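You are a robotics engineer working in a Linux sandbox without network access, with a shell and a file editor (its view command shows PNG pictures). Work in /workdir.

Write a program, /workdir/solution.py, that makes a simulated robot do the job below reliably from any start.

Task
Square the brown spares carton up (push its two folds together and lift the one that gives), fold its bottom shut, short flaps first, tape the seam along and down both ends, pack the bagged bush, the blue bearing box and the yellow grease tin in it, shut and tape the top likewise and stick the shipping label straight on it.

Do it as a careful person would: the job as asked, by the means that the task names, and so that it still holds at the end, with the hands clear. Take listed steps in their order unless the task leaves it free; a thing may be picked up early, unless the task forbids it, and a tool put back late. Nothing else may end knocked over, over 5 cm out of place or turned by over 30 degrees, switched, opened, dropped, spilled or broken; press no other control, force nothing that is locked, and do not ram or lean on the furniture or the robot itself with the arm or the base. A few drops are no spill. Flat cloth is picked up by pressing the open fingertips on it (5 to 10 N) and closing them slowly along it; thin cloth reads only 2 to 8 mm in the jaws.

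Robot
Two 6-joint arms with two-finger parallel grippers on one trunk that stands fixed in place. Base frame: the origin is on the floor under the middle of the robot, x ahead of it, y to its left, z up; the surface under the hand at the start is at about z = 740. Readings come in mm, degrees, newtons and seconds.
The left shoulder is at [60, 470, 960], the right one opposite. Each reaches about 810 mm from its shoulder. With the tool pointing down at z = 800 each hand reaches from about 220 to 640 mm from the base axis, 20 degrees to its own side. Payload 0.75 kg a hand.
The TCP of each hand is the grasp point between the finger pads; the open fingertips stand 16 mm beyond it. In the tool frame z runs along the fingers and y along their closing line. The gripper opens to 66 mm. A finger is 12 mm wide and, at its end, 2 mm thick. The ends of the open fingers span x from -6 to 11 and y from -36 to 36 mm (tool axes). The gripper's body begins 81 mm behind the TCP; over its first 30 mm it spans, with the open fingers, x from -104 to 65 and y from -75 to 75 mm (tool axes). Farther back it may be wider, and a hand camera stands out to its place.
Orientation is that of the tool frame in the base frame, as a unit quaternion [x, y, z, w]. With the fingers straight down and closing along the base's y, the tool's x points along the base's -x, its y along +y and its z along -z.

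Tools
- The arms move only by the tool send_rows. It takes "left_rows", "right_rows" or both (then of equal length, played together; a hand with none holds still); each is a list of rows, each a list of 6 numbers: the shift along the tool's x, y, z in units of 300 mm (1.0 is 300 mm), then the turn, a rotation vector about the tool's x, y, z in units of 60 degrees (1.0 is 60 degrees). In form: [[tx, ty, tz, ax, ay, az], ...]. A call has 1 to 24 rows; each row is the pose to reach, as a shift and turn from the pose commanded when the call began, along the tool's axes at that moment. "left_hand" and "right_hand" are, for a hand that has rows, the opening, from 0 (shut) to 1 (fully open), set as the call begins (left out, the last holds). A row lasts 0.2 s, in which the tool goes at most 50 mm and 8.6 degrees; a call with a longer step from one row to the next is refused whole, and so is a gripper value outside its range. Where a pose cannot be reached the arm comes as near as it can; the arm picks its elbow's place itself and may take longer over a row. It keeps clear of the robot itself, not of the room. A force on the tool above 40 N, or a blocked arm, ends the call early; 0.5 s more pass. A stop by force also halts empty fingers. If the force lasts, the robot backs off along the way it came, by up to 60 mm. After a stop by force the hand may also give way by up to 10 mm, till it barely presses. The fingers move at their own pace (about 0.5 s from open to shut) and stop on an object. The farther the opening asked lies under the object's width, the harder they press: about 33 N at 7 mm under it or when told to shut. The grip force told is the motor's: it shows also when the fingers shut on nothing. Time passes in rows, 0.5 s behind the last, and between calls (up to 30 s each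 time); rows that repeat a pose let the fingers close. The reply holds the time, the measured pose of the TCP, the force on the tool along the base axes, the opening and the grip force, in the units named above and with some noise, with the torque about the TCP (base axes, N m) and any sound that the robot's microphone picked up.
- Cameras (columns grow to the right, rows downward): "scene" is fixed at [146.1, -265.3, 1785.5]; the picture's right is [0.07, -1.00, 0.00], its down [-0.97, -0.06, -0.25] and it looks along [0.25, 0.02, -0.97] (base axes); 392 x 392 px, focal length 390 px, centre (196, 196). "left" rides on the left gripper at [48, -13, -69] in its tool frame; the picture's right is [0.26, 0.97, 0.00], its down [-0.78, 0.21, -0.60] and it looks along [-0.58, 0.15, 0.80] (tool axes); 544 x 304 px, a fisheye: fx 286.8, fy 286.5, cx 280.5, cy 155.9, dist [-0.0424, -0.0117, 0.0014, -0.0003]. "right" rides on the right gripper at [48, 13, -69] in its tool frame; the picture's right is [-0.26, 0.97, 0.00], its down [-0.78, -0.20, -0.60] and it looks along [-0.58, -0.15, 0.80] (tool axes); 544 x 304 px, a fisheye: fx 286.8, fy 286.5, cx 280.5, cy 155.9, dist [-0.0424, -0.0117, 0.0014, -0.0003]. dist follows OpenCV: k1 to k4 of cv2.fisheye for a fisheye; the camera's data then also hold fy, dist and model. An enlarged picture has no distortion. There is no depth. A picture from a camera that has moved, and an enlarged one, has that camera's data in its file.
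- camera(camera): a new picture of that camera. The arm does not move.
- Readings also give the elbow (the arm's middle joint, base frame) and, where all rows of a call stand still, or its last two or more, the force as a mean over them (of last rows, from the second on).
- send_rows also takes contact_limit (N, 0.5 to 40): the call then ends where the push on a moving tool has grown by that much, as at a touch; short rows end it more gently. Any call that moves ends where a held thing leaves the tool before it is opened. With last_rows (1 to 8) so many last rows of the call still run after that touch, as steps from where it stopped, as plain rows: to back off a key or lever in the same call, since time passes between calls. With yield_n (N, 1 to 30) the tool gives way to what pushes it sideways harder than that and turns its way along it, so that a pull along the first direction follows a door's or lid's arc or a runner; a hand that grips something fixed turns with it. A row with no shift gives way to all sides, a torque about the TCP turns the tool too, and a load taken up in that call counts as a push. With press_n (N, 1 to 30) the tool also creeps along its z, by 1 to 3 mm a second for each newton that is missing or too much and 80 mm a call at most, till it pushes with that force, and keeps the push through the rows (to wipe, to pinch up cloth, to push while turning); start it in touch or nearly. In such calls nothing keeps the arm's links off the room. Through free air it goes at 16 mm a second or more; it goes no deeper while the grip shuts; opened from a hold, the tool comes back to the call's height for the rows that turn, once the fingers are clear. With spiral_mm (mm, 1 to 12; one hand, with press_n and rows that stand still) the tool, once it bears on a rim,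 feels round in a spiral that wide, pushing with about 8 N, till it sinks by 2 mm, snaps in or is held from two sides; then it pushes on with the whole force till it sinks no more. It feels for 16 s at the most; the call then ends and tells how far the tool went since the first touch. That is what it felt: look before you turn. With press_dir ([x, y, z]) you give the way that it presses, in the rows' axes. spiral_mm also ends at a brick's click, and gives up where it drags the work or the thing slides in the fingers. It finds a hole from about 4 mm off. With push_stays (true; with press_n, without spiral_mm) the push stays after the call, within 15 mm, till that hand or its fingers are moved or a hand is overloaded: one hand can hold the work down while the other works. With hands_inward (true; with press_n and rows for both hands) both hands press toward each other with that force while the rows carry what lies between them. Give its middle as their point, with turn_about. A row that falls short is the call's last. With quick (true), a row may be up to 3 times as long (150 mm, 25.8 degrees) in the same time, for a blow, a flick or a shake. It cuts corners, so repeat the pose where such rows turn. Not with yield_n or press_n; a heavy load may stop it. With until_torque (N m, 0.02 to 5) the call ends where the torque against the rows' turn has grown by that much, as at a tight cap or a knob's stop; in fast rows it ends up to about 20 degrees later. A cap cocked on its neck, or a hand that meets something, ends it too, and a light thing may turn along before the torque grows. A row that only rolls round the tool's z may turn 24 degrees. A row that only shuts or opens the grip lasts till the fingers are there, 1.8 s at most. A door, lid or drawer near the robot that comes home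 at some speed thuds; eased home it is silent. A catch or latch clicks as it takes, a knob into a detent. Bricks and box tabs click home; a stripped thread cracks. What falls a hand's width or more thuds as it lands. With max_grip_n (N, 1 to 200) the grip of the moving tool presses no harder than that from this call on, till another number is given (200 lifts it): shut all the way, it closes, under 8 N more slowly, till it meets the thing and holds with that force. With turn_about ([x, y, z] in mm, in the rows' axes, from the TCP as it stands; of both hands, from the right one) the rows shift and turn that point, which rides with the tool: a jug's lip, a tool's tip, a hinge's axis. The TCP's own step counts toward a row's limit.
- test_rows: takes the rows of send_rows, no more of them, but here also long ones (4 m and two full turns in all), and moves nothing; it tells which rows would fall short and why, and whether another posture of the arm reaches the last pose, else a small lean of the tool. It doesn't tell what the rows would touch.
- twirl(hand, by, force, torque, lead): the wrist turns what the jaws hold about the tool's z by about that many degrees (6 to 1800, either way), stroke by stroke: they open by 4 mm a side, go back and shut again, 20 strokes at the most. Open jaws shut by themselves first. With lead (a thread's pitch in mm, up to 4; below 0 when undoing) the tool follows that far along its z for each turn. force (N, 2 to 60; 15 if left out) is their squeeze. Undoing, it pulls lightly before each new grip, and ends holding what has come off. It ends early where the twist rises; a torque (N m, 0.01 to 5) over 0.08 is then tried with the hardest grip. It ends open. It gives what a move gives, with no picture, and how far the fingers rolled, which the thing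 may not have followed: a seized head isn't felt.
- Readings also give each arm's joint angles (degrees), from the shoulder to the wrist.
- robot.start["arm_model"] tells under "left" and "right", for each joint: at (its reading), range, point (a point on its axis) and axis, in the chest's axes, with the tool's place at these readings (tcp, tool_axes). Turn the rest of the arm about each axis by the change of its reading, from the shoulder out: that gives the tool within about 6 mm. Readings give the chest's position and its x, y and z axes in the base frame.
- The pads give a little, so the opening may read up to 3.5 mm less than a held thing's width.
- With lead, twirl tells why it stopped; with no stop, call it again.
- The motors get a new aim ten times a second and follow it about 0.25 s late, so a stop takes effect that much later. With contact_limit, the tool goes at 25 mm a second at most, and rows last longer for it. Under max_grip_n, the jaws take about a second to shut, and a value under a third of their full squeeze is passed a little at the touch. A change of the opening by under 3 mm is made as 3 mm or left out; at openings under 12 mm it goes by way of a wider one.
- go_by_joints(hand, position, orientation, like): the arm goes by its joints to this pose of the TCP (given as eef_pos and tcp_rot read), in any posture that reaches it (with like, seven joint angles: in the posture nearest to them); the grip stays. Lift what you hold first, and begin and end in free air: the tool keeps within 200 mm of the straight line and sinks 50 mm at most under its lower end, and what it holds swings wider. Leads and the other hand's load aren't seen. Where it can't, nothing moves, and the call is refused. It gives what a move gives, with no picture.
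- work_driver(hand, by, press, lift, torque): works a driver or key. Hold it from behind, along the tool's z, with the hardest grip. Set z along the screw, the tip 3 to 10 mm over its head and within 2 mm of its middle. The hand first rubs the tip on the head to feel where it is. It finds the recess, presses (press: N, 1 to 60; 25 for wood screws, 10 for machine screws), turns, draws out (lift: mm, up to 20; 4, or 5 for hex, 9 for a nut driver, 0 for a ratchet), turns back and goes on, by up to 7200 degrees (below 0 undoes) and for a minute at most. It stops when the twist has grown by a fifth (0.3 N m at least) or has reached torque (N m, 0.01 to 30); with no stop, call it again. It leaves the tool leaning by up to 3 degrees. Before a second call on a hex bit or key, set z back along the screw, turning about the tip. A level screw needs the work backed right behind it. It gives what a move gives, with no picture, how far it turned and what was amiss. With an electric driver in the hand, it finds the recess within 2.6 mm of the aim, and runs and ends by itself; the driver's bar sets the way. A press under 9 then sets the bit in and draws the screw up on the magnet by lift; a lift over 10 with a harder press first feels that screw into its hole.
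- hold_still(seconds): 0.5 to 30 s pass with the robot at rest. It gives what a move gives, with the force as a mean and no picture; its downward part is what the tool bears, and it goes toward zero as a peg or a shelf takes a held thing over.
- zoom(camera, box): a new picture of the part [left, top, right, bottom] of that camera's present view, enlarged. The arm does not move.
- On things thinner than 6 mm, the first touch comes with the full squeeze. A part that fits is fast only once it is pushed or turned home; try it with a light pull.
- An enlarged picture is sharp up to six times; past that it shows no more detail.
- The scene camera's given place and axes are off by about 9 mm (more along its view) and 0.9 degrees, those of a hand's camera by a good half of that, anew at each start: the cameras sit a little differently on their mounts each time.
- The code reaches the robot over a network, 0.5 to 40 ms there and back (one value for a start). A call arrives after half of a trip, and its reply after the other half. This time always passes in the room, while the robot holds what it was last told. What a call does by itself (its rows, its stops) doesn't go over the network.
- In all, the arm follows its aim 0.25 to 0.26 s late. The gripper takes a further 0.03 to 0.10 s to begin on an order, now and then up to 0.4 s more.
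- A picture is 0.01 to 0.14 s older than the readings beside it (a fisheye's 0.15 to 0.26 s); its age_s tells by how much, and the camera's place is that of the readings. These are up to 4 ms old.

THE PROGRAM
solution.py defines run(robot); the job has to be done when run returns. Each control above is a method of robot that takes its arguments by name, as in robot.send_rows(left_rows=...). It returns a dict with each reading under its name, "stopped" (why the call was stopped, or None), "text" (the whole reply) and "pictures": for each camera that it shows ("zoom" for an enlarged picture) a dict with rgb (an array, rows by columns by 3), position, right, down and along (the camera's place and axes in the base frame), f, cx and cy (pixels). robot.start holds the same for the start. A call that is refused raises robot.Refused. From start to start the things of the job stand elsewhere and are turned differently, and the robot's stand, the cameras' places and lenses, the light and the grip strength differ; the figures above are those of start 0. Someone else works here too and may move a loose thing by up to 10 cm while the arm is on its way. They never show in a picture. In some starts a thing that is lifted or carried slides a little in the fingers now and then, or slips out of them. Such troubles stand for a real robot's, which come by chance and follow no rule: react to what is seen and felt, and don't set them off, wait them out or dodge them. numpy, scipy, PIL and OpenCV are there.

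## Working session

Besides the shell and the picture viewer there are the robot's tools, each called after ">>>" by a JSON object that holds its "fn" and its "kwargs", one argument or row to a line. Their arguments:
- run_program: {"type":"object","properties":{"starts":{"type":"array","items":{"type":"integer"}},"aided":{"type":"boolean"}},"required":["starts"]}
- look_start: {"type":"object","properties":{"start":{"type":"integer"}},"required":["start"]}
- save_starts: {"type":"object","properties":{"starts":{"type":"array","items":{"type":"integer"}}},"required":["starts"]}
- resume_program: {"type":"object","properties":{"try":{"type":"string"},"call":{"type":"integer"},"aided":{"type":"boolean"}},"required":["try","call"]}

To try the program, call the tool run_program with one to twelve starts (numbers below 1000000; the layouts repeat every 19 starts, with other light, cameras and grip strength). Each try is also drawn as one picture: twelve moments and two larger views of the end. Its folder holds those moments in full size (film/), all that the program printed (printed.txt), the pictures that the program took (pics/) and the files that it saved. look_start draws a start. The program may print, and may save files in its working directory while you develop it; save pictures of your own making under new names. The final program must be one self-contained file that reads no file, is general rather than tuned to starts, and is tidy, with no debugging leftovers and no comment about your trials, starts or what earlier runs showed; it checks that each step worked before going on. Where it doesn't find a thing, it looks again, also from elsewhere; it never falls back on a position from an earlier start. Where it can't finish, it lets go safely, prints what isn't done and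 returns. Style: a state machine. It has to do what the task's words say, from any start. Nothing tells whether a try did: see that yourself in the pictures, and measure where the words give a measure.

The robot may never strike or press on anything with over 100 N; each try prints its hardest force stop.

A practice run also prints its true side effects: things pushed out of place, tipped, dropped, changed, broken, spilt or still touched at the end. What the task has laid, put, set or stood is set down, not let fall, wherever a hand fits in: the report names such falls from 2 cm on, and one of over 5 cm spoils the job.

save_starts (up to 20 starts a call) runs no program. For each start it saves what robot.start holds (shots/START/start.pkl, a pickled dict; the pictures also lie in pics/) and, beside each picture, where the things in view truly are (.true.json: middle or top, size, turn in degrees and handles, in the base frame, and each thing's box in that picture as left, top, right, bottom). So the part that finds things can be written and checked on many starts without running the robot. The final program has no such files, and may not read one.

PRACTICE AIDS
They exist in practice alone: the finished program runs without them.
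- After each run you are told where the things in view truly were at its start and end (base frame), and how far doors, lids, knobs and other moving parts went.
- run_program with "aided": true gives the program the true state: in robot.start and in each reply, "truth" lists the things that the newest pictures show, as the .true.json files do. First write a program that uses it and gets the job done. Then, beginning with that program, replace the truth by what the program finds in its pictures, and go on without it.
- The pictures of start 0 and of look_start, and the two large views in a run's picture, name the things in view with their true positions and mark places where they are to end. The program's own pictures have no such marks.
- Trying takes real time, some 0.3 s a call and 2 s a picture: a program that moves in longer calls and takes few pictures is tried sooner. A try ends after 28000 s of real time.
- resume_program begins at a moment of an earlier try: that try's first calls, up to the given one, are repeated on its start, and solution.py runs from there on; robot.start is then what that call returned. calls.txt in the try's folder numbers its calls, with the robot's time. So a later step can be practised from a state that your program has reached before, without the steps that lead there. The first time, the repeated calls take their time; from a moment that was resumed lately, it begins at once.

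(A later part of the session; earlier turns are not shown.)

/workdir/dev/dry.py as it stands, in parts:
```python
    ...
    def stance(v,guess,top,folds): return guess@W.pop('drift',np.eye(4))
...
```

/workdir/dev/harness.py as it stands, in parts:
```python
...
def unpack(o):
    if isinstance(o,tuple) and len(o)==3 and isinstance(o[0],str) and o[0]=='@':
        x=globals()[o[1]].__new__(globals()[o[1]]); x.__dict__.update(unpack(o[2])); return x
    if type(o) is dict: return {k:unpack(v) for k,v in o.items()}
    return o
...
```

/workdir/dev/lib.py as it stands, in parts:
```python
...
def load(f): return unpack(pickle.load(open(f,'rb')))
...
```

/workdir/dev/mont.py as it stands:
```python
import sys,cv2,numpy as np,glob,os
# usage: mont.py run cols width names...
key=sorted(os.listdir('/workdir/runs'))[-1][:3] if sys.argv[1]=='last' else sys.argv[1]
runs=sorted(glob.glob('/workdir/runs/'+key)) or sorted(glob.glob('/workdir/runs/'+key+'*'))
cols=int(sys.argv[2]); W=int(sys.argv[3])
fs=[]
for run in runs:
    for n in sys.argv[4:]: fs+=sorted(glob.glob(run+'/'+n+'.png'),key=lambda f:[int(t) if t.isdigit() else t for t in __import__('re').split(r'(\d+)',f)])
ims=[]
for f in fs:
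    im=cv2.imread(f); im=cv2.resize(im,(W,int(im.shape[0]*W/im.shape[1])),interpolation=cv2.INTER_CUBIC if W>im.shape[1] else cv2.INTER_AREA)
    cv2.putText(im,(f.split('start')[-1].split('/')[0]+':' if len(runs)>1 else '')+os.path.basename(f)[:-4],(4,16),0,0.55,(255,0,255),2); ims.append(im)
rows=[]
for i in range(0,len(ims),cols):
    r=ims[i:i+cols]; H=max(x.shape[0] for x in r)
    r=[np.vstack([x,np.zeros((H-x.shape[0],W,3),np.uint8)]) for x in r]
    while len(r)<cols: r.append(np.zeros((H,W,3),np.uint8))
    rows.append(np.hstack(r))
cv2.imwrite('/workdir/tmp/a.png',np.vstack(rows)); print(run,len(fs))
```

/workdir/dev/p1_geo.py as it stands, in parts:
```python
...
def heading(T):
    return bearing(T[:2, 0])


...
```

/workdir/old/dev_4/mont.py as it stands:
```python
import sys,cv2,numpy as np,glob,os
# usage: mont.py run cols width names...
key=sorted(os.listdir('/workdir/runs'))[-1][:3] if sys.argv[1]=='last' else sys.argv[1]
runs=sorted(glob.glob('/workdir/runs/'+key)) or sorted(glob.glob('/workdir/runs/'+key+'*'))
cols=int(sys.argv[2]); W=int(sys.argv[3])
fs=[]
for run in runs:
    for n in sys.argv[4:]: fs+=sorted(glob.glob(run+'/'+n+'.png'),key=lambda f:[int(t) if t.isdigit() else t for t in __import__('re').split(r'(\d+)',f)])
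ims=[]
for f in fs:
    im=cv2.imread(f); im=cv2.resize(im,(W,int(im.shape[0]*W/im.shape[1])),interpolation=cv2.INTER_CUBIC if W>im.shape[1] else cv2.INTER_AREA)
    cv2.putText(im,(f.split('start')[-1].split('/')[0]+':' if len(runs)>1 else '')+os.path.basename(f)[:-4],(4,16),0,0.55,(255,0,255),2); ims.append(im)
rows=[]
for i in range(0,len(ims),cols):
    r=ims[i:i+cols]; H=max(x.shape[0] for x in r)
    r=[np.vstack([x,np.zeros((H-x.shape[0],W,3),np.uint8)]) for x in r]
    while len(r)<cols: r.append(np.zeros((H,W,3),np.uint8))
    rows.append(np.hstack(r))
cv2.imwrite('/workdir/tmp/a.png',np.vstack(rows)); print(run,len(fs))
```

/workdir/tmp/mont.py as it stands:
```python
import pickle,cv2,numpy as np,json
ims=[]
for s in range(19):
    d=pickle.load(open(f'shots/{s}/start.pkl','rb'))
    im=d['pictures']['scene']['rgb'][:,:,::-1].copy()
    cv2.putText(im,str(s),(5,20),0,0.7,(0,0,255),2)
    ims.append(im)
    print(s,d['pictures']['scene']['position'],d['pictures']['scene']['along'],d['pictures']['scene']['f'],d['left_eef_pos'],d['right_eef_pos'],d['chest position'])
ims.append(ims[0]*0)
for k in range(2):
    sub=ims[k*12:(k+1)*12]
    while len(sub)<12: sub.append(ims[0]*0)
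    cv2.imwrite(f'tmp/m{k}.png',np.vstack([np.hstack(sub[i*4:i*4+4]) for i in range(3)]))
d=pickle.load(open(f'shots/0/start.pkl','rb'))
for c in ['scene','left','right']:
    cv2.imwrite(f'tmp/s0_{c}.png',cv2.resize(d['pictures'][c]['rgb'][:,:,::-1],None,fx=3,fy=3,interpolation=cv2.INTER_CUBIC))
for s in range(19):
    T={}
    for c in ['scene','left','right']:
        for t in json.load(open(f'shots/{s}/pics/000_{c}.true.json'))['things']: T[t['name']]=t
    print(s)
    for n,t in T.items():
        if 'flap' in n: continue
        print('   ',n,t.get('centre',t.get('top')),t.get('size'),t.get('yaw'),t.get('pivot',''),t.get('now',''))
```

```bash
cd /workdir && cat dev/p8_tool.py
```

```text
# ---------------------------------------------------------------- the tape gun

ROLLER, ROLLER_RADIUS, GUN_WEIGHT = V(104, -60, 0), 12.0, 5.0
GUN = V([0, 0, 0, 56], [90, -48, 0, 30], [-110, -27, 0, 18], [-172, -27, 0, 18])  # the gun as balls
HANDLE = (19.5, 24.5)  # what the jaws read on its handle
WALL = END + ROLLER_RADIUS  # from the carton's middle to the roller on an end wall
TAIL = 57.0  # how far the tape runs down each end
LAST_LEAN = 59.0  # the gun's lean on the last wall; with less, its blade meets the wall before its roller
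GUN_REACH = 572.0  # with the wrist farther out, the shoulder cannot lift the gun


def gun_blocks(gun):
    return [block(gun @ shift(x, y), *size) for x, y, size in
            ((0, 0, (108, 58)), (80, -42, (76, 62, 54)), (-120, -27, (140, 24, 30)))]


def gun_grip(tilt):
    return shift(-72, -27, -11) @ turn(y=-tilt) @ DOWN @ turn(z=180)


GRIP = gun_grip(35)  # the hand's pose on the gun while it tapes


def gun_at(y, z, lean):
    """The gun on its roller in a stance's frame, ready to roll to the left."""
    return shift(0, y, z) @ turn(x=-lean) @ facing((0, 0, 0), -X, -Y) @ shift(*-ROLLER)


def gun_push(gun, grip, force=NO_PUSH):
    """What the hand exerts to bear the gun and to press its roller with this force."""
    hand = (gun @ grip)[:3, 3]
    torque = np.cross(apply(gun, ROLLER) - hand, force) + np.cross(apply(gun, V(-12, -10, 0)) - hand, GUN_WEIGHT * Z)
    return np.r_[force + GUN_WEIGHT * Z, torque / 1000]


def stroke_way(stance, top, lean):
    """The hand's way along the seam and back in outline, where the gun leans so on the first wall."""
    points = [(-WALL - 55, 45, 0), (-WALL - 30, -TAIL, lean), (-WALL, -TAIL, lean), (-WALL, 5, lean), (-WALL, 14, lean + 10), (-130, 17, -10),
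              (-124, 19, 0), (-115, 15, 10), (10, 12, 18), (121, 12, 22), (WALL + 6, 8, LAST_LEAN), (WALL + 6, -TAIL, LAST_LEAN),
              (WALL, -TAIL, 22), (WALL + 24, -TAIL, 45), (WALL + 30, 50, 30), (0, 70, 15), (-WALL - 55, 45, 0)]
    return [stance @ gun_at(y, top + z, tilt) @ GRIP for y, z, tilt in points]


def gun_approach(gun, grip=GRIP):
    return [shift(z=130) @ gun @ grip, shift(z=30) @ gun @ grip @ shift(z=-30), gun @ grip]


def gun_transit(gun, end, x, y, z):
    """The hand's way from above the lying gun to the pose end. It rolls while it points down, so that the gun hangs in the jaws."""
    lifted = gun_approach(gun)[0]
    upright = facing((0, 0, 0), -Z, lifted[:3, 1])
    swing = (bearing(end[:3, 1]) - bearing(upright[:3, 1])) % 360
    return [lifted] + [shift(x, y, z) @ turn(z=swing * t) @ upright for t in np.linspace(0, 1, 4)] + [end]


def plan_gun(arm, gun, stance, top, blocks, spare):
    """The lean on the first wall and the transit that suit the stroke best, and the joints above the gun; None if nothing does."""
    _, q = rate(arm, gun_approach(gun), blocks, 45)
    wrists = V(*[apply(T, -WRIST * Z) - SHOULDER['right'] - arm.base for T in stroke_way(stance, top, -35)])
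    if q is None or gap(hand_hull(gun @ GRIP, 45), [TRUNK]) < 8 or norm(wrists[:, :2], axis=1).max() > GUN_REACH - spare:
        return None
    arm.load = carried(inv(GRIP), GUN)
    stroking, lean = min((rate(arm, stroke_way(stance, top, lean), blocks, 22)[0] + abs(lean + 35) / 2, lean) for lean in (-45, -35, -25))
    first = stroke_way(stance, top, lean)[0]
    moving, via = min((rate(arm, gun_transit(gun, first, *via), blocks + [carton_block(stance, top + 20)], 22, q)[0] + via[2] / 10, via)
                      for via in itertools.product((340, 400), (-520, -580), (960, 1030, 1100)))
    arm.load = NO_LOAD
    say('   gun', lean, via, *[round(min(c, 999)) for c in (moving - 90, stroking)])  # DEV
    return (lean, via, q) if stroking + moving < np.inf else None


def handy_gun_places(gun, table, blocks, sweep):
    """Places for the gun, clear of the blocks and the sweep, where the hand has room to take it for taping; the nearest first."""
    places = [level(x, y, GUN_LEVEL, 10) for x in range(420, 541, 20) for y in range(-740, -559, 20)]
    places = [T for T in places if gap(hand_hull(T @ GRIP, 45), [TRUNK]) > 15 and gap(carried(T, GUN), blocks) > 20
              and inside(table, carried(T, GUN)).min() > 25 and gap(sweep, gun_blocks(T)) > ELBOW_ROOM + 15]
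    return sorted(places, key=lambda T: norm(T[:2, 3] - gun[:2, 3]))


def grasp_gun(rig, gun, grip=GRIP):
    """From above the gun, close the right hand on its handle."""
    way = gun_approach(gun, grip)
    rig.move({'right': way[1]}, grip={'right': 45})
    rig.settle(['right'])
    rig.move({'right': way[2]}, step=10, push={'right': -2 * Z})
    show(rig, 'at', ['right'])  # DEV
    rig.grip({'right': 0}, 6)
    expect(HANDLE[0] < rig.width('right') < HANDLE[1], "the jaws missed the tape gun's handle")
    rig.arm['right'].load = carried(inv(grip), GUN)
    rig.move({'right': shift(z=30) @ gun @ grip}, step=8, push={'right': gun_push(gun, grip)})


def lower(rig, hand, pose, heights, **options):
    """Lower the hand toward the pose, step by step, until its load rests on something; returns the height that is left."""
    for z in heights:
        rig.move({hand: shift(z=z) @ pose}, step=6, **options)
        lag = rig.pose(hand)[2, 3] - rig.aim(hand)[2, 3]
        if lag > 6:
            break
    return z + lag


def release_gun(rig, gun, grip=GRIP):
    """From above its place, lay the gun down and let go."""
    way = gun_approach(gun, grip)
    rig.move({'right': shift(z=60) @ way[2]}, step=25, swing=5, push={'right': gun_push(gun, grip)})
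    height = lower(rig, 'right', way[2], (42, 28, 14, 0))
    show(rig, 'down', ['right'])  # DEV
    rig.move({'right': shift(z=height) @ way[2]}, push={'right': NO_PUSH})
    rig.arm['right'].load = NO_LOAD
    rig.move({'right': [rig.aim('right')] * 3 + [shift(z=height) @ T for T in way[1::-1]]}, step=20, grip={'right': 45})


def shift_gun(rig, gun, goal, blocks):
    """Lift the gun a little, with a hand that stands more upright, and lay it down at the goal."""
    def make(tilt):
        down, up = (gun_approach(T, gun_grip(tilt)) for T in (gun, goal))
        return down + [shift(z=35) @ down[-1], shift(z=35) @ up[-1]] + up[::-1]

    (tilt,), q = choose(rig.arm['right'], make, [(20,), (10,), (0,)], blocks, 45)
    travel(rig, 'right', q, blocks + gun_blocks(gun))
    grasp_gun(rig, gun, gun_grip(tilt))
    release_gun(rig, goal, gun_grip(tilt))


def corner_hold(stance, top, lift=0.0):
    """The left hand on the far flap's corner, out of the gun's way."""
    head = V(sin(40), cos(40), 0)
    return stance @ tips_at(V(58, 85, top + 3 + lift), -head * sin(58) - Z * cos(58), V(head[1], -head[0], 0))


class Stroke:
    """The gun's roller, led over a carton by its y, its height over the top and the gun's lean."""

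    def __init__(self, rig, stance, top, grip):
        self.rig, self.stance, self.top, self.grip = rig, stance, top, grip
        self.width = rig.width('right')

    def go(self, points, force=(0, 0), step=4):
        guns = [self.stance @ gun_at(y, self.top + z, lean) for y, z, lean in points]
        push = gun_push(guns[-1], self.grip, self.stance[:3, :3] @ V(0, *force))
        self.rig.move({'right': [gun @ self.grip for gun in guns]}, step=step, swing=5, push={'right': push})
        say('#', self.rig.robot.n, V(*points[-1]), V(*force), 'roller', self.roller(), 'w', self.rig.width('right'), 'felt %.1f' % self.felt(np.sign(points[-1][0])), 'L', apply(inv(self.stance), self.rig.pose('left')[:3, 3]).round())  # DEV

    def roller(self):
        return apply(inv(self.stance) @ self.rig.pose('right') @ inv(self.grip), ROLLER) - self.top * Z

    def felt(self, side):
        """The roller's push on an end wall, from the twist in the wrist."""
        tool = self.rig.pose('right')
        free, pressing = (gun_push(tool @ inv(self.grip), self.grip, -side * force * self.stance[:3, 1])[3:] @ tool[:3, 2]
                          for force in (0, 1))
        return (-V(*self.rig.reading['right_torque']) @ tool[:3, 2] - free) / (pressing - free)

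    def on_wall(self, side, y, heights, lean):
        """Roll along an end wall, hard enough for the tape to stick but not to pry the jaws open; returns the wall's y."""
        push, wall = 5.0, None
        for z in heights:
            for _ in range(5):
                self.go([(y, z, lean)] * 2, (-side * push, 0))
                felt = self.felt(side)
                if felt < 2:
                    y -= side * 5
                    continue
                wall = wall or self.roller()[1] + side * felt
                if felt > 4.9 or self.rig.width('right') > self.width + 0.5:
                    break
                push = min(push + min(1.2 * (5.4 - felt), 2.5), 12)
            expect(wall, "the roller does not meet the carton's end")
        return wall

    def on_top(self, *points):
        """Roll along the top to each y and lean, always at the height at which the roller bears."""
        for y, lean in points:
            self.go([(y, np.clip(self.roller()[2], 2, 22), lean)], (0, -9), 8)
            expect(y - self.roller()[1] < 20, 'the roller is stuck on the seam')

    def run(self, lean):
        """Tape up the right end, along the seam and down the left end, and cut; the left hand holds the carton."""
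        rig, stance, top = self.rig, self.stance, self.top
        rig.stay(['left'], push={'left': -16 * Z})
        expect(abs(rig.pose('left')[2, 3] - rig.aim('left')[2, 3]) < 12, 'the long flaps do not lie flat')
        self.go([(-WALL - 30, -TAIL, lean)], step=15)
        self.go([(-WALL - 6, -TAIL, lean)], step=6)
        off = np.clip(self.on_wall(-1, -WALL, (-TAIL, -40, -20, -4), lean) + WALL, -8, 8)
        self.go([(off - WALL, 5, lean), (off - WALL, 14, lean + 10), (off - 124, 19, 0), (off - 108, 19, 10)])
        self.go([(off - 108, 14, 10)] * 3, (0, -9))
        self.on_top((-75, 14), (-30, 17), (10, 18))
        rig.move({'left': shift(*stance[:3, :3] @ V(0, 5, 25)) @ rig.aim('left')}, step=10, push={'left': NO_PUSH})
        rig.move({'left': [corner_hold(stance, top, 30), corner_hold(stance, top, 8)]}, step=20, swing=3, grip={'left': 20})
        rig.move({'left': corner_hold(stance, top)}, step=5)
        rig.stay(['left'], push={'left': -16 * Z})
        self.on_top((50, 20), (90, 22), (off + 129, 22))
        self.go([(off + 129, 14, 26)])
        self.go([(off + WALL, 12, 45), (off + WALL + 6, 8, LAST_LEAN), (off + WALL + 6, -14, LAST_LEAN)])
        wall = self.on_wall(1, off + WALL, (-14, -30, -45, -TAIL), LAST_LEAN)
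        self.go([(wall + 2, -TAIL, 37), (wall + 6, 5 - TAIL, 22)], (-3, 0))
        self.go([(wall + 24, 5 - TAIL, 45)], step=5)
        self.go([(wall + 30, -20, 45), (wall + 30, 50, 30)], step=8)
        self.go([(0, 70, 15), (-WALL - 55, 45, 0)], step=25)


# ---------------------------------------------------------------- the things to pack

FLOOR, PACKING_LEAN = 2 * CARD, 28
# places in the carton: clear of the short flaps' sweep, and turned so that the hand has the most room between the walls
BERTHS = {BUSH: level(-28, 31, FLOOR, 127.5), BOX: level(30, 0, FLOOR, 315), TIN: level(-28, -36, FLOOR, 232.5)}


def item_block(name, pose):
    width, height = ITEMS[name]
    return block(pose @ shift(z=height / 2), *[width] * (1 + (name == BOX)), height)


def item_grip(name, turned, lean):
    height = ITEMS[name][1]
    tips = height / 3
    return turn(z=turned) @ shift(z=(height + tips) / 2) @ turn(y=-lean) @ DOWN @ shift(-3, 0, (height - tips) / 2 - 16)


def in_carton(pose):
    return pose[2, 3] > TABLE + 1


def item_way(hand, name, pose, grip, looking):
    """The hand's way down to a thing at this pose; it begins clear of the carton, or where the camera sees the thing."""
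    T = pose @ grip
    if in_carton(pose):
        return [shift(z=2 * OPEN_END - 30) @ T, shift(z=30) @ T, T]
    return [aimed(hand, T, pose[:3, 3], 215) if looking else shift(z=90) @ T, shift(z=35) @ T, T]


def plan_carry(arm, name, source, target, blocks):
    """The cost of the least awkward grips on a thing at its old and its new place; these, each with the joints above it, or None."""
    def rated(pose, lean, step, looking):
        grips = [item_grip(name, turned, lean) for turned in range(0, 360, step)]
        return min(((*rate(arm, item_way(arm.hand, name, pose, grip, looking), blocks, 66 if looking else ITEMS[name][0] + 8), grip)
                    for grip in grips), key=lambda entry: entry[0])

    best = np.inf, None
    for lean in (PACKING_LEAN,) if in_carton(target) else (0, 15, 30):
        pick = rated(source, lean, 90 if name == BOX else 30, True)
        put = pick[1] is not None and rated(target, lean, 360 if in_carton(target) else 90 if name == BOX else 30, False)
        if put and pick[0] + put[0] < best[0]:
            best = pick[0] + put[0], (pick[:0:-1], put[:0:-1])
    say('CARRY', arm.hand, name, round(min(best[0], 999)), *[w[1].round() for w in best[1] or []])  # DEV
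    return best


def grasp_item(rig, hand, name, way):
    rig.move({hand: way[1]}, step=25)
    rig.settle([hand])
    rig.move({hand: way[2]}, step=10)
    show(rig, 'at', [hand])  # DEV
    expect(rig.pose(hand)[2, 3] - way[2][2, 3] < 8, f'the fingers came down on the {name}')
    rig.grip({hand: 0}, 5)
    expect(-8 < rig.width(hand) - ITEMS[name][0] < 5, f'the jaws missed the {name}')
    rig.arm[hand].load = V([0, 0, 10, 36])
    rig.move({hand: way[1::-1]}, step=20)


def release_item(rig, hand, name, way):
    rig.move({hand: way[1]}, step=20)
    rig.settle([hand], 3, 1)
    rig.move({hand: shift(z=-3) @ way[2]}, step=6)
    show(rig, 'down', [hand])  # DEV
    expect(rig.pose(hand)[2, 3] - way[2][2, 3] < 12, f'the {name} came down on something')
    rig.arm[hand].load = NO_LOAD
    rig.grip({hand: rig.width(hand) + 10})
    rig.move({hand: way[1::-1]}, step=20)


# ---------------------------------------------------------------- the label

PINCH = -45.0  # where the jaws take the label's free end


def label_pinch(label, x, z, flip, aside, pitch):
    """The fingertips at x and z from the label's pinched spot, one over the other."""
    return label @ shift(PINCH + x, 0, z) @ turn(z=aside) @ tips_at(V(0, 0, 0), V(cos(pitch), 0, -sin(pitch)), flip * V(sin(pitch), 0, cos(pitch)))


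def peeling_way(label, *hold):
    return [label_pinch(label, x, z, *hold) for x, z in ((-40, 70), (-40, 0), (0, 0), (-15, 25), (-65, 80), (-65, 170))]


def laying_way(label, *hold):
    return [label_pinch(label, x, z, *hold, pitch) for x, z, pitch in
            ((25, 110, 25), (25, 60, 25), (15, 35, 25), (8, 12, 27), (8, 17, 27), (-25, 17, 27), (-85, 80, 27))]


def dab_at(label, x, z, lean, flip):
    """The right fingertips over a line across the label."""
    return label @ tips_at(V(x, 0, z + 5 * sin(lean)), V(-sin(lean), 0, -cos(lean)), flip * Y)


def dab(rig, label, x, *hold):
    """Press the label down with the right fingertips, and keep them there."""
    if rig.arm['right'].push.any():
        rig.move({'right': shift(z=15) @ rig.aim('right')}, step=8, push={'right': NO_PUSH})
    rig.move({'right': dab_at(label, x, 16, *hold)}, step=20)
    rig.move({'right': dab_at(label, x, 0, *hold)}, step=6)
    rig.stay(['right'], push={'right': -8 * Z})
```

```bash
cd /workdir && cat > dev/lg.sh <<'E'
#!/bin/bash
grep -vE "^CHOSE|STANCE|TRUTH|stance err|CARRY.* 999|^   gun -|^# [0-9]" runs/$1/log.txt | cut -c1-${2:-150}
E
chmod +x dev/lg.sh; dev/lg.sh 073_start2 | tail -40; ls runs/073_start2 | grep ck_ | tail -12; cat dev/harness.py
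```

```text
== check_tape #284 t 465
TAPE [100. 100. 100.]
== turn_over #294 t 476
#303 squeeze l p [264 -73 855] e [-1.3 -3.1  4.3] F [-9 11 -1] w 0.0 q [ 67  35 109 -16 -32 -79]
#303 squeeze r p [ 417 -305  856] e [ 0.3 -1.3  0.3] F [10 -9 -2] w 49.9 q [   0   39   98   55   88 -156]
#306 turned l p [286 -70 859] e [ 3.8 -2.5 10.7] F [-6 12  4] w 0.0 q [ 64  36 107 -21 -33 105]
#306 turned r p [ 398 -327  851] e [-1.1 -4.3  1.4] F [  1 -12   5] w 49.9 q [ -4  32 111  57  78  19]
== pack #309 t 507
   ITEM bagged [318. 103.] err [-1.  -0.3] 0 z [740.0, 780.0] tilt 0
CARRY right bagged bush 63 [ 71.  31.  92. -11.  29.  20.] [  38.    8.   92.   25.   92. -115.]
   ITEM bagged [316.  99.] err [-3.3 -4.2] 0 z [740.0, 780.0] tilt 0
#320 at r p [316  98 770] e [-0.6 -2.2 -0.4] F [ 0 -1  1] w 65.8 q [67 52 69 -6 31 13]
  STOP #325 stopped in row 8 (right hand): the force on the tool passed its limit at 47 N (the readings are from after the stop); the commanded pose i
TROUBLE pack stopped in row 8 (right hand): the force on the tool passed its limit at 47 N (the readings are from after the stop); the commanded pose 
#330 down r p [317 101 770] e [0.3 0.5 2.7] F [ 0 -1  0] w 41.2 q [67 52 68 -6 32 13]
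== pack #336 t 552
   ITEM bagged [318.  95.] err [-0.6  0.2] 0 z [740.0, 780.0] tilt 0
CARRY right bagged bush 61 [ 70.  30.  94. -11.  28.  20.] [  38.    8.   92.   25.   92. -115.]
   ITEM bagged [316.  91.] err [-3.3 -4.2] 0 z [740.0, 780.0] tilt 0
#346 at r p [317  92 771] e [0.2 0.3 0.1] F [0 0 2] w 66.0 q [66 51 71 -7 30 13]
  STOP #351 stopped in row 8 (right hand): the force on the tool passed its limit at 46 N (the readings are from after the stop); the commanded pose i
TROUBLE pack stopped in row 8 (right hand): the force on the tool passed its limit at 46 N (the readings are from after the stop); the commanded pose 
#356 down r p [317  91 768] e [ 0.3 -1.3  0.2] F [-2 -4  0] w 41.4 q [66 51 71 -6 30 13]
== pack #361 t 592
   ITEM bagged [318.  85.] err [-1.1  0.3] 0 z [740.0, 780.0] tilt 0
CARRY right bagged bush 60 [ 79.  38.  80. -30.  46.  68.] [  38.   10.   90.   25.   92. -113.]
   ITEM bagged [335.  89.] err [16.3  4.3] 0 z [740.0, 780.0] tilt 0
#371 at r p [337  93 774] e [0.  2.9 3.6] F [0 0 1] w 66.0 q [ 69  55  61 -26  43  56]
  STOP #376 stopped in row 8 (right hand): the force on the tool passed its limit at 40 N (the readings are from after the stop); the commanded pose i
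TROUBLE pack stopped in row 8 (right hand): the force on the tool passed its limit at 40 N (the readings are from after the stop); the commanded pose 
#381 down r p [340  90 776] e [3.9 0.4 8.1] F [-1 -4  4] w 31.5 q [ 69  55  61 -26  44  56]
== pack #386 t 638
   ITEM bagged [345.  96.] err [-0.2  0.6] 0 z [740.0, 780.0] tilt 0
CARRY right bagged bush 67 [ 76.  41.  75. -28.  47.  64.] [  38.   10.   90.   25.   92. -113.]
   ITEM bagged [340.  93.] err [-4.5 -2.5] 0 z [740.0, 780.0] tilt 0
#396 at r p [341  93 770] e [-1.1 -0.6  0. ] F [-1 -1  1] w 65.5 q [ 69  57  58 -24  45  55]
  STOP #401 stopped in row 8 (right hand): the force on the tool passed its limit at 55 N (the readings are from after the stop); the commanded pose i
TROUBLE pack stopped in row 8 (right hand): the force on the tool passed its limit at 55 N (the readings are from after the stop); the commanded pose 
#406 down r p [344  92 769] e [ 2.1 -1.3  1.8] F [ 0 -3  0] w 41.4 q [ 68  57  58 -25  44  55]
END t 679 calls 411 ['pack the bagged bush', 'pack the blue bearing box', 'pack the yellow grease tin', 'shut and tape its top', 'stick the label on']
ck_175_crease_shorts.pkl
ck_194_ready_gun.pkl
ck_199_fold_longs.pkl
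ck_217_take_gun.pkl
ck_230_tape.pkl
ck_272_return_gun.pkl
ck_284_check_tape.pkl
ck_294_turn_over.pkl
ck_309_pack.pkl
ck_336_pack.pkl
ck_361_pack.pkl
ck_386_pack.pkl

# ================= DEV HARNESS
import pickle, base64, traceback, time
np.set_printoptions(precision=1, suppress=True, linewidth=250)
LOG=open('log.txt','w')
def say(*a): print(*a,file=LOG,flush=True)
class Spy:
    def __init__(s,robot,n=0): s.r=robot; s.n=n; s.start=robot.start; s.Refused=robot.Refused; s.truth={t['name']:t for t in robot.start.get('truth') or []}; s.fresh=[]; s.t=0
    def __getattr__(s,k):
        f=getattr(s.r,k)
        def call(**kw):
            s.n+=1
            r=f(**kw); s.t=r.get('t',s.t); s.text=r.get('text')
            if r.get('truth'): s.fresh=r['truth']; s.truth.update({t['name']:t for t in r['truth']})
            if r.get('stopped'): say('  STOP #%d'%s.n,r['stopped'][:160])
            for key in r:
                if 'sound' in key and r[key]: say('  SOUND #%d'%s.n,r[key])
            return r
        return call
def pack(o):
    if type(o).__name__ in('Arm','View','Rig','Job'): return ('@',type(o).__name__,pack(o.__dict__))
    if type(o) is dict: return {k:pack(v) for k,v in o.items() if k not in('robot','image','masks')}
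    return o
def unpack(o):
    if isinstance(o,tuple) and len(o)==3 and isinstance(o[0],str) and o[0]=='@':
        x=globals()[o[1]].__new__(globals()[o[1]]); x.__dict__.update(unpack(o[2])); return x
    if type(o) is dict: return {k:unpack(v) for k,v in o.items()}
    return o
def save(job,name):
    g=job.rig; job.t=g.robot.t; p=pack(job); p[2]['rig'][2]['scene_given']=dict(g.scene_given,rgb=None)
    pickle.dump((g.robot.n,p,name),open('ck_%03d_%s.pkl'%(g.robot.n,name),'wb'))
def begin(robot):
    global Rig
    real=Rig
    if CK: Rig=lambda robot: None
    job=Job(Spy(robot)); state='survey'; Rig=real
    if CK:
        sig=lambda r: V(*r['left_eef_pos'],*r['right_eef_pos'],*r['left_joint angles'],*r['right_joint angles'],*V(*r['left_force']),*V(*r['right_force']))
        here=sig(robot.start)
        n,p,state=min((pickle.loads(base64.b64decode(c)) for c in CK),key=lambda c:norm(sig(c[1][2]['rig'][2]['reading'])-here)+1000*(abs(c[1][2].get('t',robot.start['t'])-robot.start['t'])>3))
        fresh=job.__dict__; job=unpack(p); job.__dict__={**fresh,**job.__dict__}
        g=job.rig; far=norm(sig(g.reading)-here); g.robot=Spy(robot,n); g.note(robot.start); say('resumed',state,n,round(far,1))
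    elif CACHE:
        g=job.rig; here=V(*robot.start['left_eef_pos'],*robot.start['right_eef_pos'])
        for sig,S,arms,sm,place in pickle.loads(base64.b64decode(KNOWN)):
            if norm(sig-here)<1:
                for h in HANDS: g.arm[h].offset,g.arm[h].mount,g.arm[h].base=arms[h]
                g.scene_mount=sm; job.calibrated=True
    return job,state
def show(g,tag='',hands=HANDS):
    for h in hands:
        P,A=g.pose(h),g.aim(h)
        say(f'#{g.robot.n} {tag} {h[0]} p',P[:3,3].round().astype(int),'e',P[:3,3]-A[:3,3],'F',g.force(h).round().astype(int),'w',g.width(h),'q',g.arm[h].read.round().astype(int))
def keep(v,name):
    if PICS: cv2.imwrite(name+'.png',v.rgb[:,:,::-1]); pickle.dump(pack(v),open(name+'.pkl','wb'))
    return v
def tr(g,tag=''):
    out=[]
    for t in sorted(g.robot.fresh,key=lambda t:t['name']):
        n=t['name'].replace('brown spares ','').replace('carton ','')
        if 'now' in t and abs(t['now'])>2.5: out.append(''.join(w[0] for w in n.split())+f"={t['now']:.0f}")
        elif n in('carton',) or 'tape' in n: out.append(f"{n[-6:]}@{V(*t['centre']).astype(int)} y{t.get('yaw')} t{t.get('tilt')}")
    if out: say('   TRUTH',tag,' '.join(out))
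def pic(g,name,p=(340,-170,900),size=520):
    if not PICS: return
    v=g.look(V(*p),size); v.truth=g.robot.fresh; keep(v,name); tr(g,name)
def walls(g): pass
def check_stance(job):
    g=job.rig; t={t['name']:t for t in g.robot.fresh}.get('brown spares carton')
    if t:
        S=level(*t['centre'][:2],TABLE,t['yaw']+90)@shift(86.85*(1 if job.top>150 else -1))
        say('   stance err',local(S,job.stance)[[0,1,5]]); tr(g)
def check_item(job,name):
    t={t['name']:t for t in job.rig.robot.fresh}.get(name); P=job.items[name]
    say('   ITEM',name[:6],P[:2,3].round(),*(['err',P[:2,3]-t['centre'][:2],round(wrap(heading(P)-t['yaw'],90))*(name==BOX),'z',t['foot_top_z'],'tilt',t['tilt']] if t else []))
def check_gun(job):
    t={t['name']:t for t in job.rig.robot.fresh}.get('red tape gun')
    say('   GUN',job.gun[:2,3].round(),round(heading(job.gun)),*(['err',local(level(*t['centre'],t['yaw'])@shift(38,10),job.gun)[[0,1,5]]] if t else []))
def check_label(job,frame):
    t={t['name']:t for t in job.rig.robot.fresh}.get('shipping label')
    if t: say('   LABEL true',apply(inv(frame),t['centre']),round(wrap(t['yaw']-heading(frame),90)),t['tilt'],t['foot_top_z'])
def inhand(g,H):
    if not PICS: return
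    G=g.pose('right')@inv(H); g.look(G[:3,3],400)
    for t in g.robot.fresh:
        if 'gun' in t['name']:
            a=apply(inv(G),V(*t['centre']))-V(-38,-10,0); b=apply(inv(G),V(*t['handles'][0]))-V(-131.4,-27,0)
            say('   INHAND mid',a,'handle',b,'roller~',a+(a-b)*1.5,'w',g.width('right'),g.reading['right_grasp_force'])
STOP_AT=None; CACHE=True; PICS=True
def run(robot):
    job,name=begin(robot); state=getattr(job,name); g=job.rig
    visits=Counter()
    while state and visits[state]<VISITS:
        visits[state]+=1
        save(job,state.__name__); say('==',state.__name__,'#%d'%g.robot.n,'t',round(g.robot.t))
        if STOP_AT and STOP_AT(job,state.__name__): break
        try: state=state()
        except Trouble as trouble:
            say('TROUBLE',state.__name__,trouble,'|',' < '.join('%s:%d'%(f.name,f.lineno) for f in traceback.extract_tb(trouble.__traceback__)[:0:-1]))
            try: state=job.recover(state,trouble)
            except Exception: say(traceback.format_exc()); print('EXC'); break
        except Exception: say(traceback.format_exc()); print('EXC'); break
        if state and state.__name__=='survey' and job.calibrated:
            pickle.dump((V(*robot.start['left_eef_pos'],*robot.start['right_eef_pos']),{h:(a.offset,a.mount,a.base) for h,a in g.arm.items()},g.scene_mount,job.place),open('cal.pkl','wb'))
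    left=[step for step in STEPS if step not in job.done]; say('END t',round(g.robot.t),'calls',g.robot.n,left,dict(job.troubles))
    print('Not done: '+'; '.join(left) if left else 'Done.')
_see,_look=Rig.see,Rig.look
def _keep(g,v,tag):
    if PICS and hasattr(g.robot,'fresh'): v.truth=g.robot.fresh; keep(v,'v%03d%s'%(g.robot.n,tag))
    return v
Rig.see=lambda g,c: _keep(g,_see(g,c),c[0])
Rig.look=lambda g,p,s: _keep(g,_look(g,p,s),'z')
```

```bash
cd /workdir && ls runs/073_start2 | grep -v "^v[0-9]\|^ck_" ; sed -n 318,332p runs/073_start2/calls.txt | cut -c1-250; ls runs/073_start2/film | head -20; python3 - <<'E'
exec(open('/workdir/dev/lib.py').read())
n,p,st=pickle.load(open('runs/073_start2/ck_309_pack.pkl','rb')); job=unpack(p)
print(job.stance[:3,3],heading(job.stance),job.top, {k:v[:2,3] for k,v in job.items.items()}, job.label[:3,3])
E
```

```text
cal.pkl
calls.txt
film
film.png
log.txt
pics
printed.txt
seam288.pkl
seam288.png
solution.py
wall291.pkl
wall291.png
wall294.pkl
wall294.png
318 519.4 s send_rows
319 520.3 s send_rows
320 521.7 s send_rows
321 523.4 s send_rows
322 525.3 s send_rows
323 526.6 s go_by_joints
324 529.4 s go_by_joints
325 531.4 s send_rows
326 533.5 s send_rows
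327 536.2 s go_by_joints
328 537.6 s go_by_joints
329 539.1 s send_rows
330 541.0 s send_rows
331 542.5 s send_rows
332 544.5 s send_rows
00_0s.png
01_24s.png
02_67s.png
03_81s.png
04_117s.png
05_163s.png
06_234s.png
07_328s.png
08_408s.png
09_478s.png
10_592s.png
11_679s.png
[ 338. -195.  740.] 25.999999999999996 109.0 {'bagged bush': array([318.3, 102.9]), 'blue bearing box': array([284.,  28.]), 'yellow grease tin': array([414.1, 170.7])} [453.4  10.8 815. ]
```

```bash
cd /workdir && ls runs/073_start2 | grep "^v3.*png" | tr '\n' ' '; grep -nE "stance err|TRUTH" runs/073_start2/log.txt | tail -12; python3 dev/mont.py 073_start2 2 700 v312z v339z film/10_592s film/11_679s 2>&1 | tail -2; sed -n 1,60p dev/p3_see.py | head -5; grep -n "OPEN_END\b.*=" dev/p*.py | head -3
```

```text
v312z.png v313z.png v317r.png v337z.png v338z.png v342r.png v362z.png v363z.png v367r.png v387z.png v388z.png v392r.png 155:   stance err [-1.  -0.7 -0.1]
156:   TRUTH  carton@[ 270 -234  876] y-56.0 t90 pe gun@[ 391 -636  769] y9.0 t0
162:   stance err [-1.  -0.8 -0.1]
163:   TRUTH  carton@[ 270 -234  876] y-56.0 t90 pe gun@[ 391 -636  769] y9.0 t0
171:   stance err [40.1 -1.9 -0.5]
172:   TRUTH  carton@[ 369 -182  915] y-64.0 t180 pe gun@[ 391 -636  769] y9.0 t0
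183:   stance err [39.8 -4.3 -0.5]
184:   TRUTH  carton@[ 370 -178  915] y-64.0 t180 pe gun@[ 391 -636  769] y9.0 t0
195:   stance err [40.2 -2.6  0.1]
196:   TRUTH  carton@[ 377 -174  915] y-66.0 t180 pe gun@[ 391 -636  769] y9.0 t0
207:   stance err [40.2 -2.5  0.1]
208:   TRUTH  carton@[ 377 -174  915] y-66.0 t180 pe gun@[ 391 -636  769] y9.0 t0
/workdir/runs/073_start2 3

# ---------------------------------------------------------------- pictures

LENS = {hand: facing(V(47.8, 12.8 * s, -69.4), V(-0.578, -0.153 * s, 0.802), V(-0.775, -0.206 * s, -0.597))
        for hand, s in SIGN.items()}
dev/p3_see.py:173:OPEN_END, SHUT_END = HALF_HEIGHT[1] + FLAP, HALF_HEIGHT[1] + CARD  # from the middle to an open and to a shut end
dev/p8_tool.py:231:        return [shift(z=2 * OPEN_END - 30) @ T, shift(z=30) @ T, T]
dev/p9_job.py:270:        below, above = OPEN_END if self.upper_end == 'bottom' else SHUT_END, OPEN_END if min(self.folds) < 80 else SHUT_END
```

```bash
cd /workdir && grep -nE "stance err|TRUTH|^== |STANCE" runs/073_start2/log.txt | tail -22 | cut -c1-170
```

```text
155:   stance err [-1.  -0.7 -0.1]
156:   TRUTH  carton@[ 270 -234  876] y-56.0 t90 pe gun@[ 391 -636  769] y9.0 t0
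160:== turn_over #294 t 476
161:   STANCE [ 341.6 -186.6] 33.9 share 0.97 400
162:   stance err [-1.  -0.8 -0.1]
163:   TRUTH  carton@[ 270 -234  876] y-56.0 t90 pe gun@[ 391 -636  769] y9.0 t0
169:== pack #309 t 507
170:   STANCE [ 327.8 -204.2] 25.5 share 0.84 400
171:   stance err [40.1 -1.9 -0.5]
172:   TRUTH  carton@[ 369 -182  915] y-64.0 t180 pe gun@[ 391 -636  769] y9.0 t0
181:== pack #336 t 552
182:   STANCE [ 329.6 -202.5] 25.5 share 0.81 400
183:   stance err [39.8 -4.3 -0.5]
184:   TRUTH  carton@[ 370 -178  915] y-64.0 t180 pe gun@[ 391 -636  769] y9.0 t0
193:== pack #361 t 592
194:   STANCE [ 335.5 -195.4] 24.1 share 0.87 400
195:   stance err [40.2 -2.6  0.1]
196:   TRUTH  carton@[ 377 -174  915] y-66.0 t180 pe gun@[ 391 -636  769] y9.0 t0
205:== pack #386 t 638
206:   STANCE [ 335.4 -195.2] 24.1 share 0.86 400
207:   stance err [40.2 -2.5  0.1]
208:   TRUTH  carton@[ 377 -174  915] y-66.0 t180 pe gun@[ 391 -636  769] y9.0 t0
```

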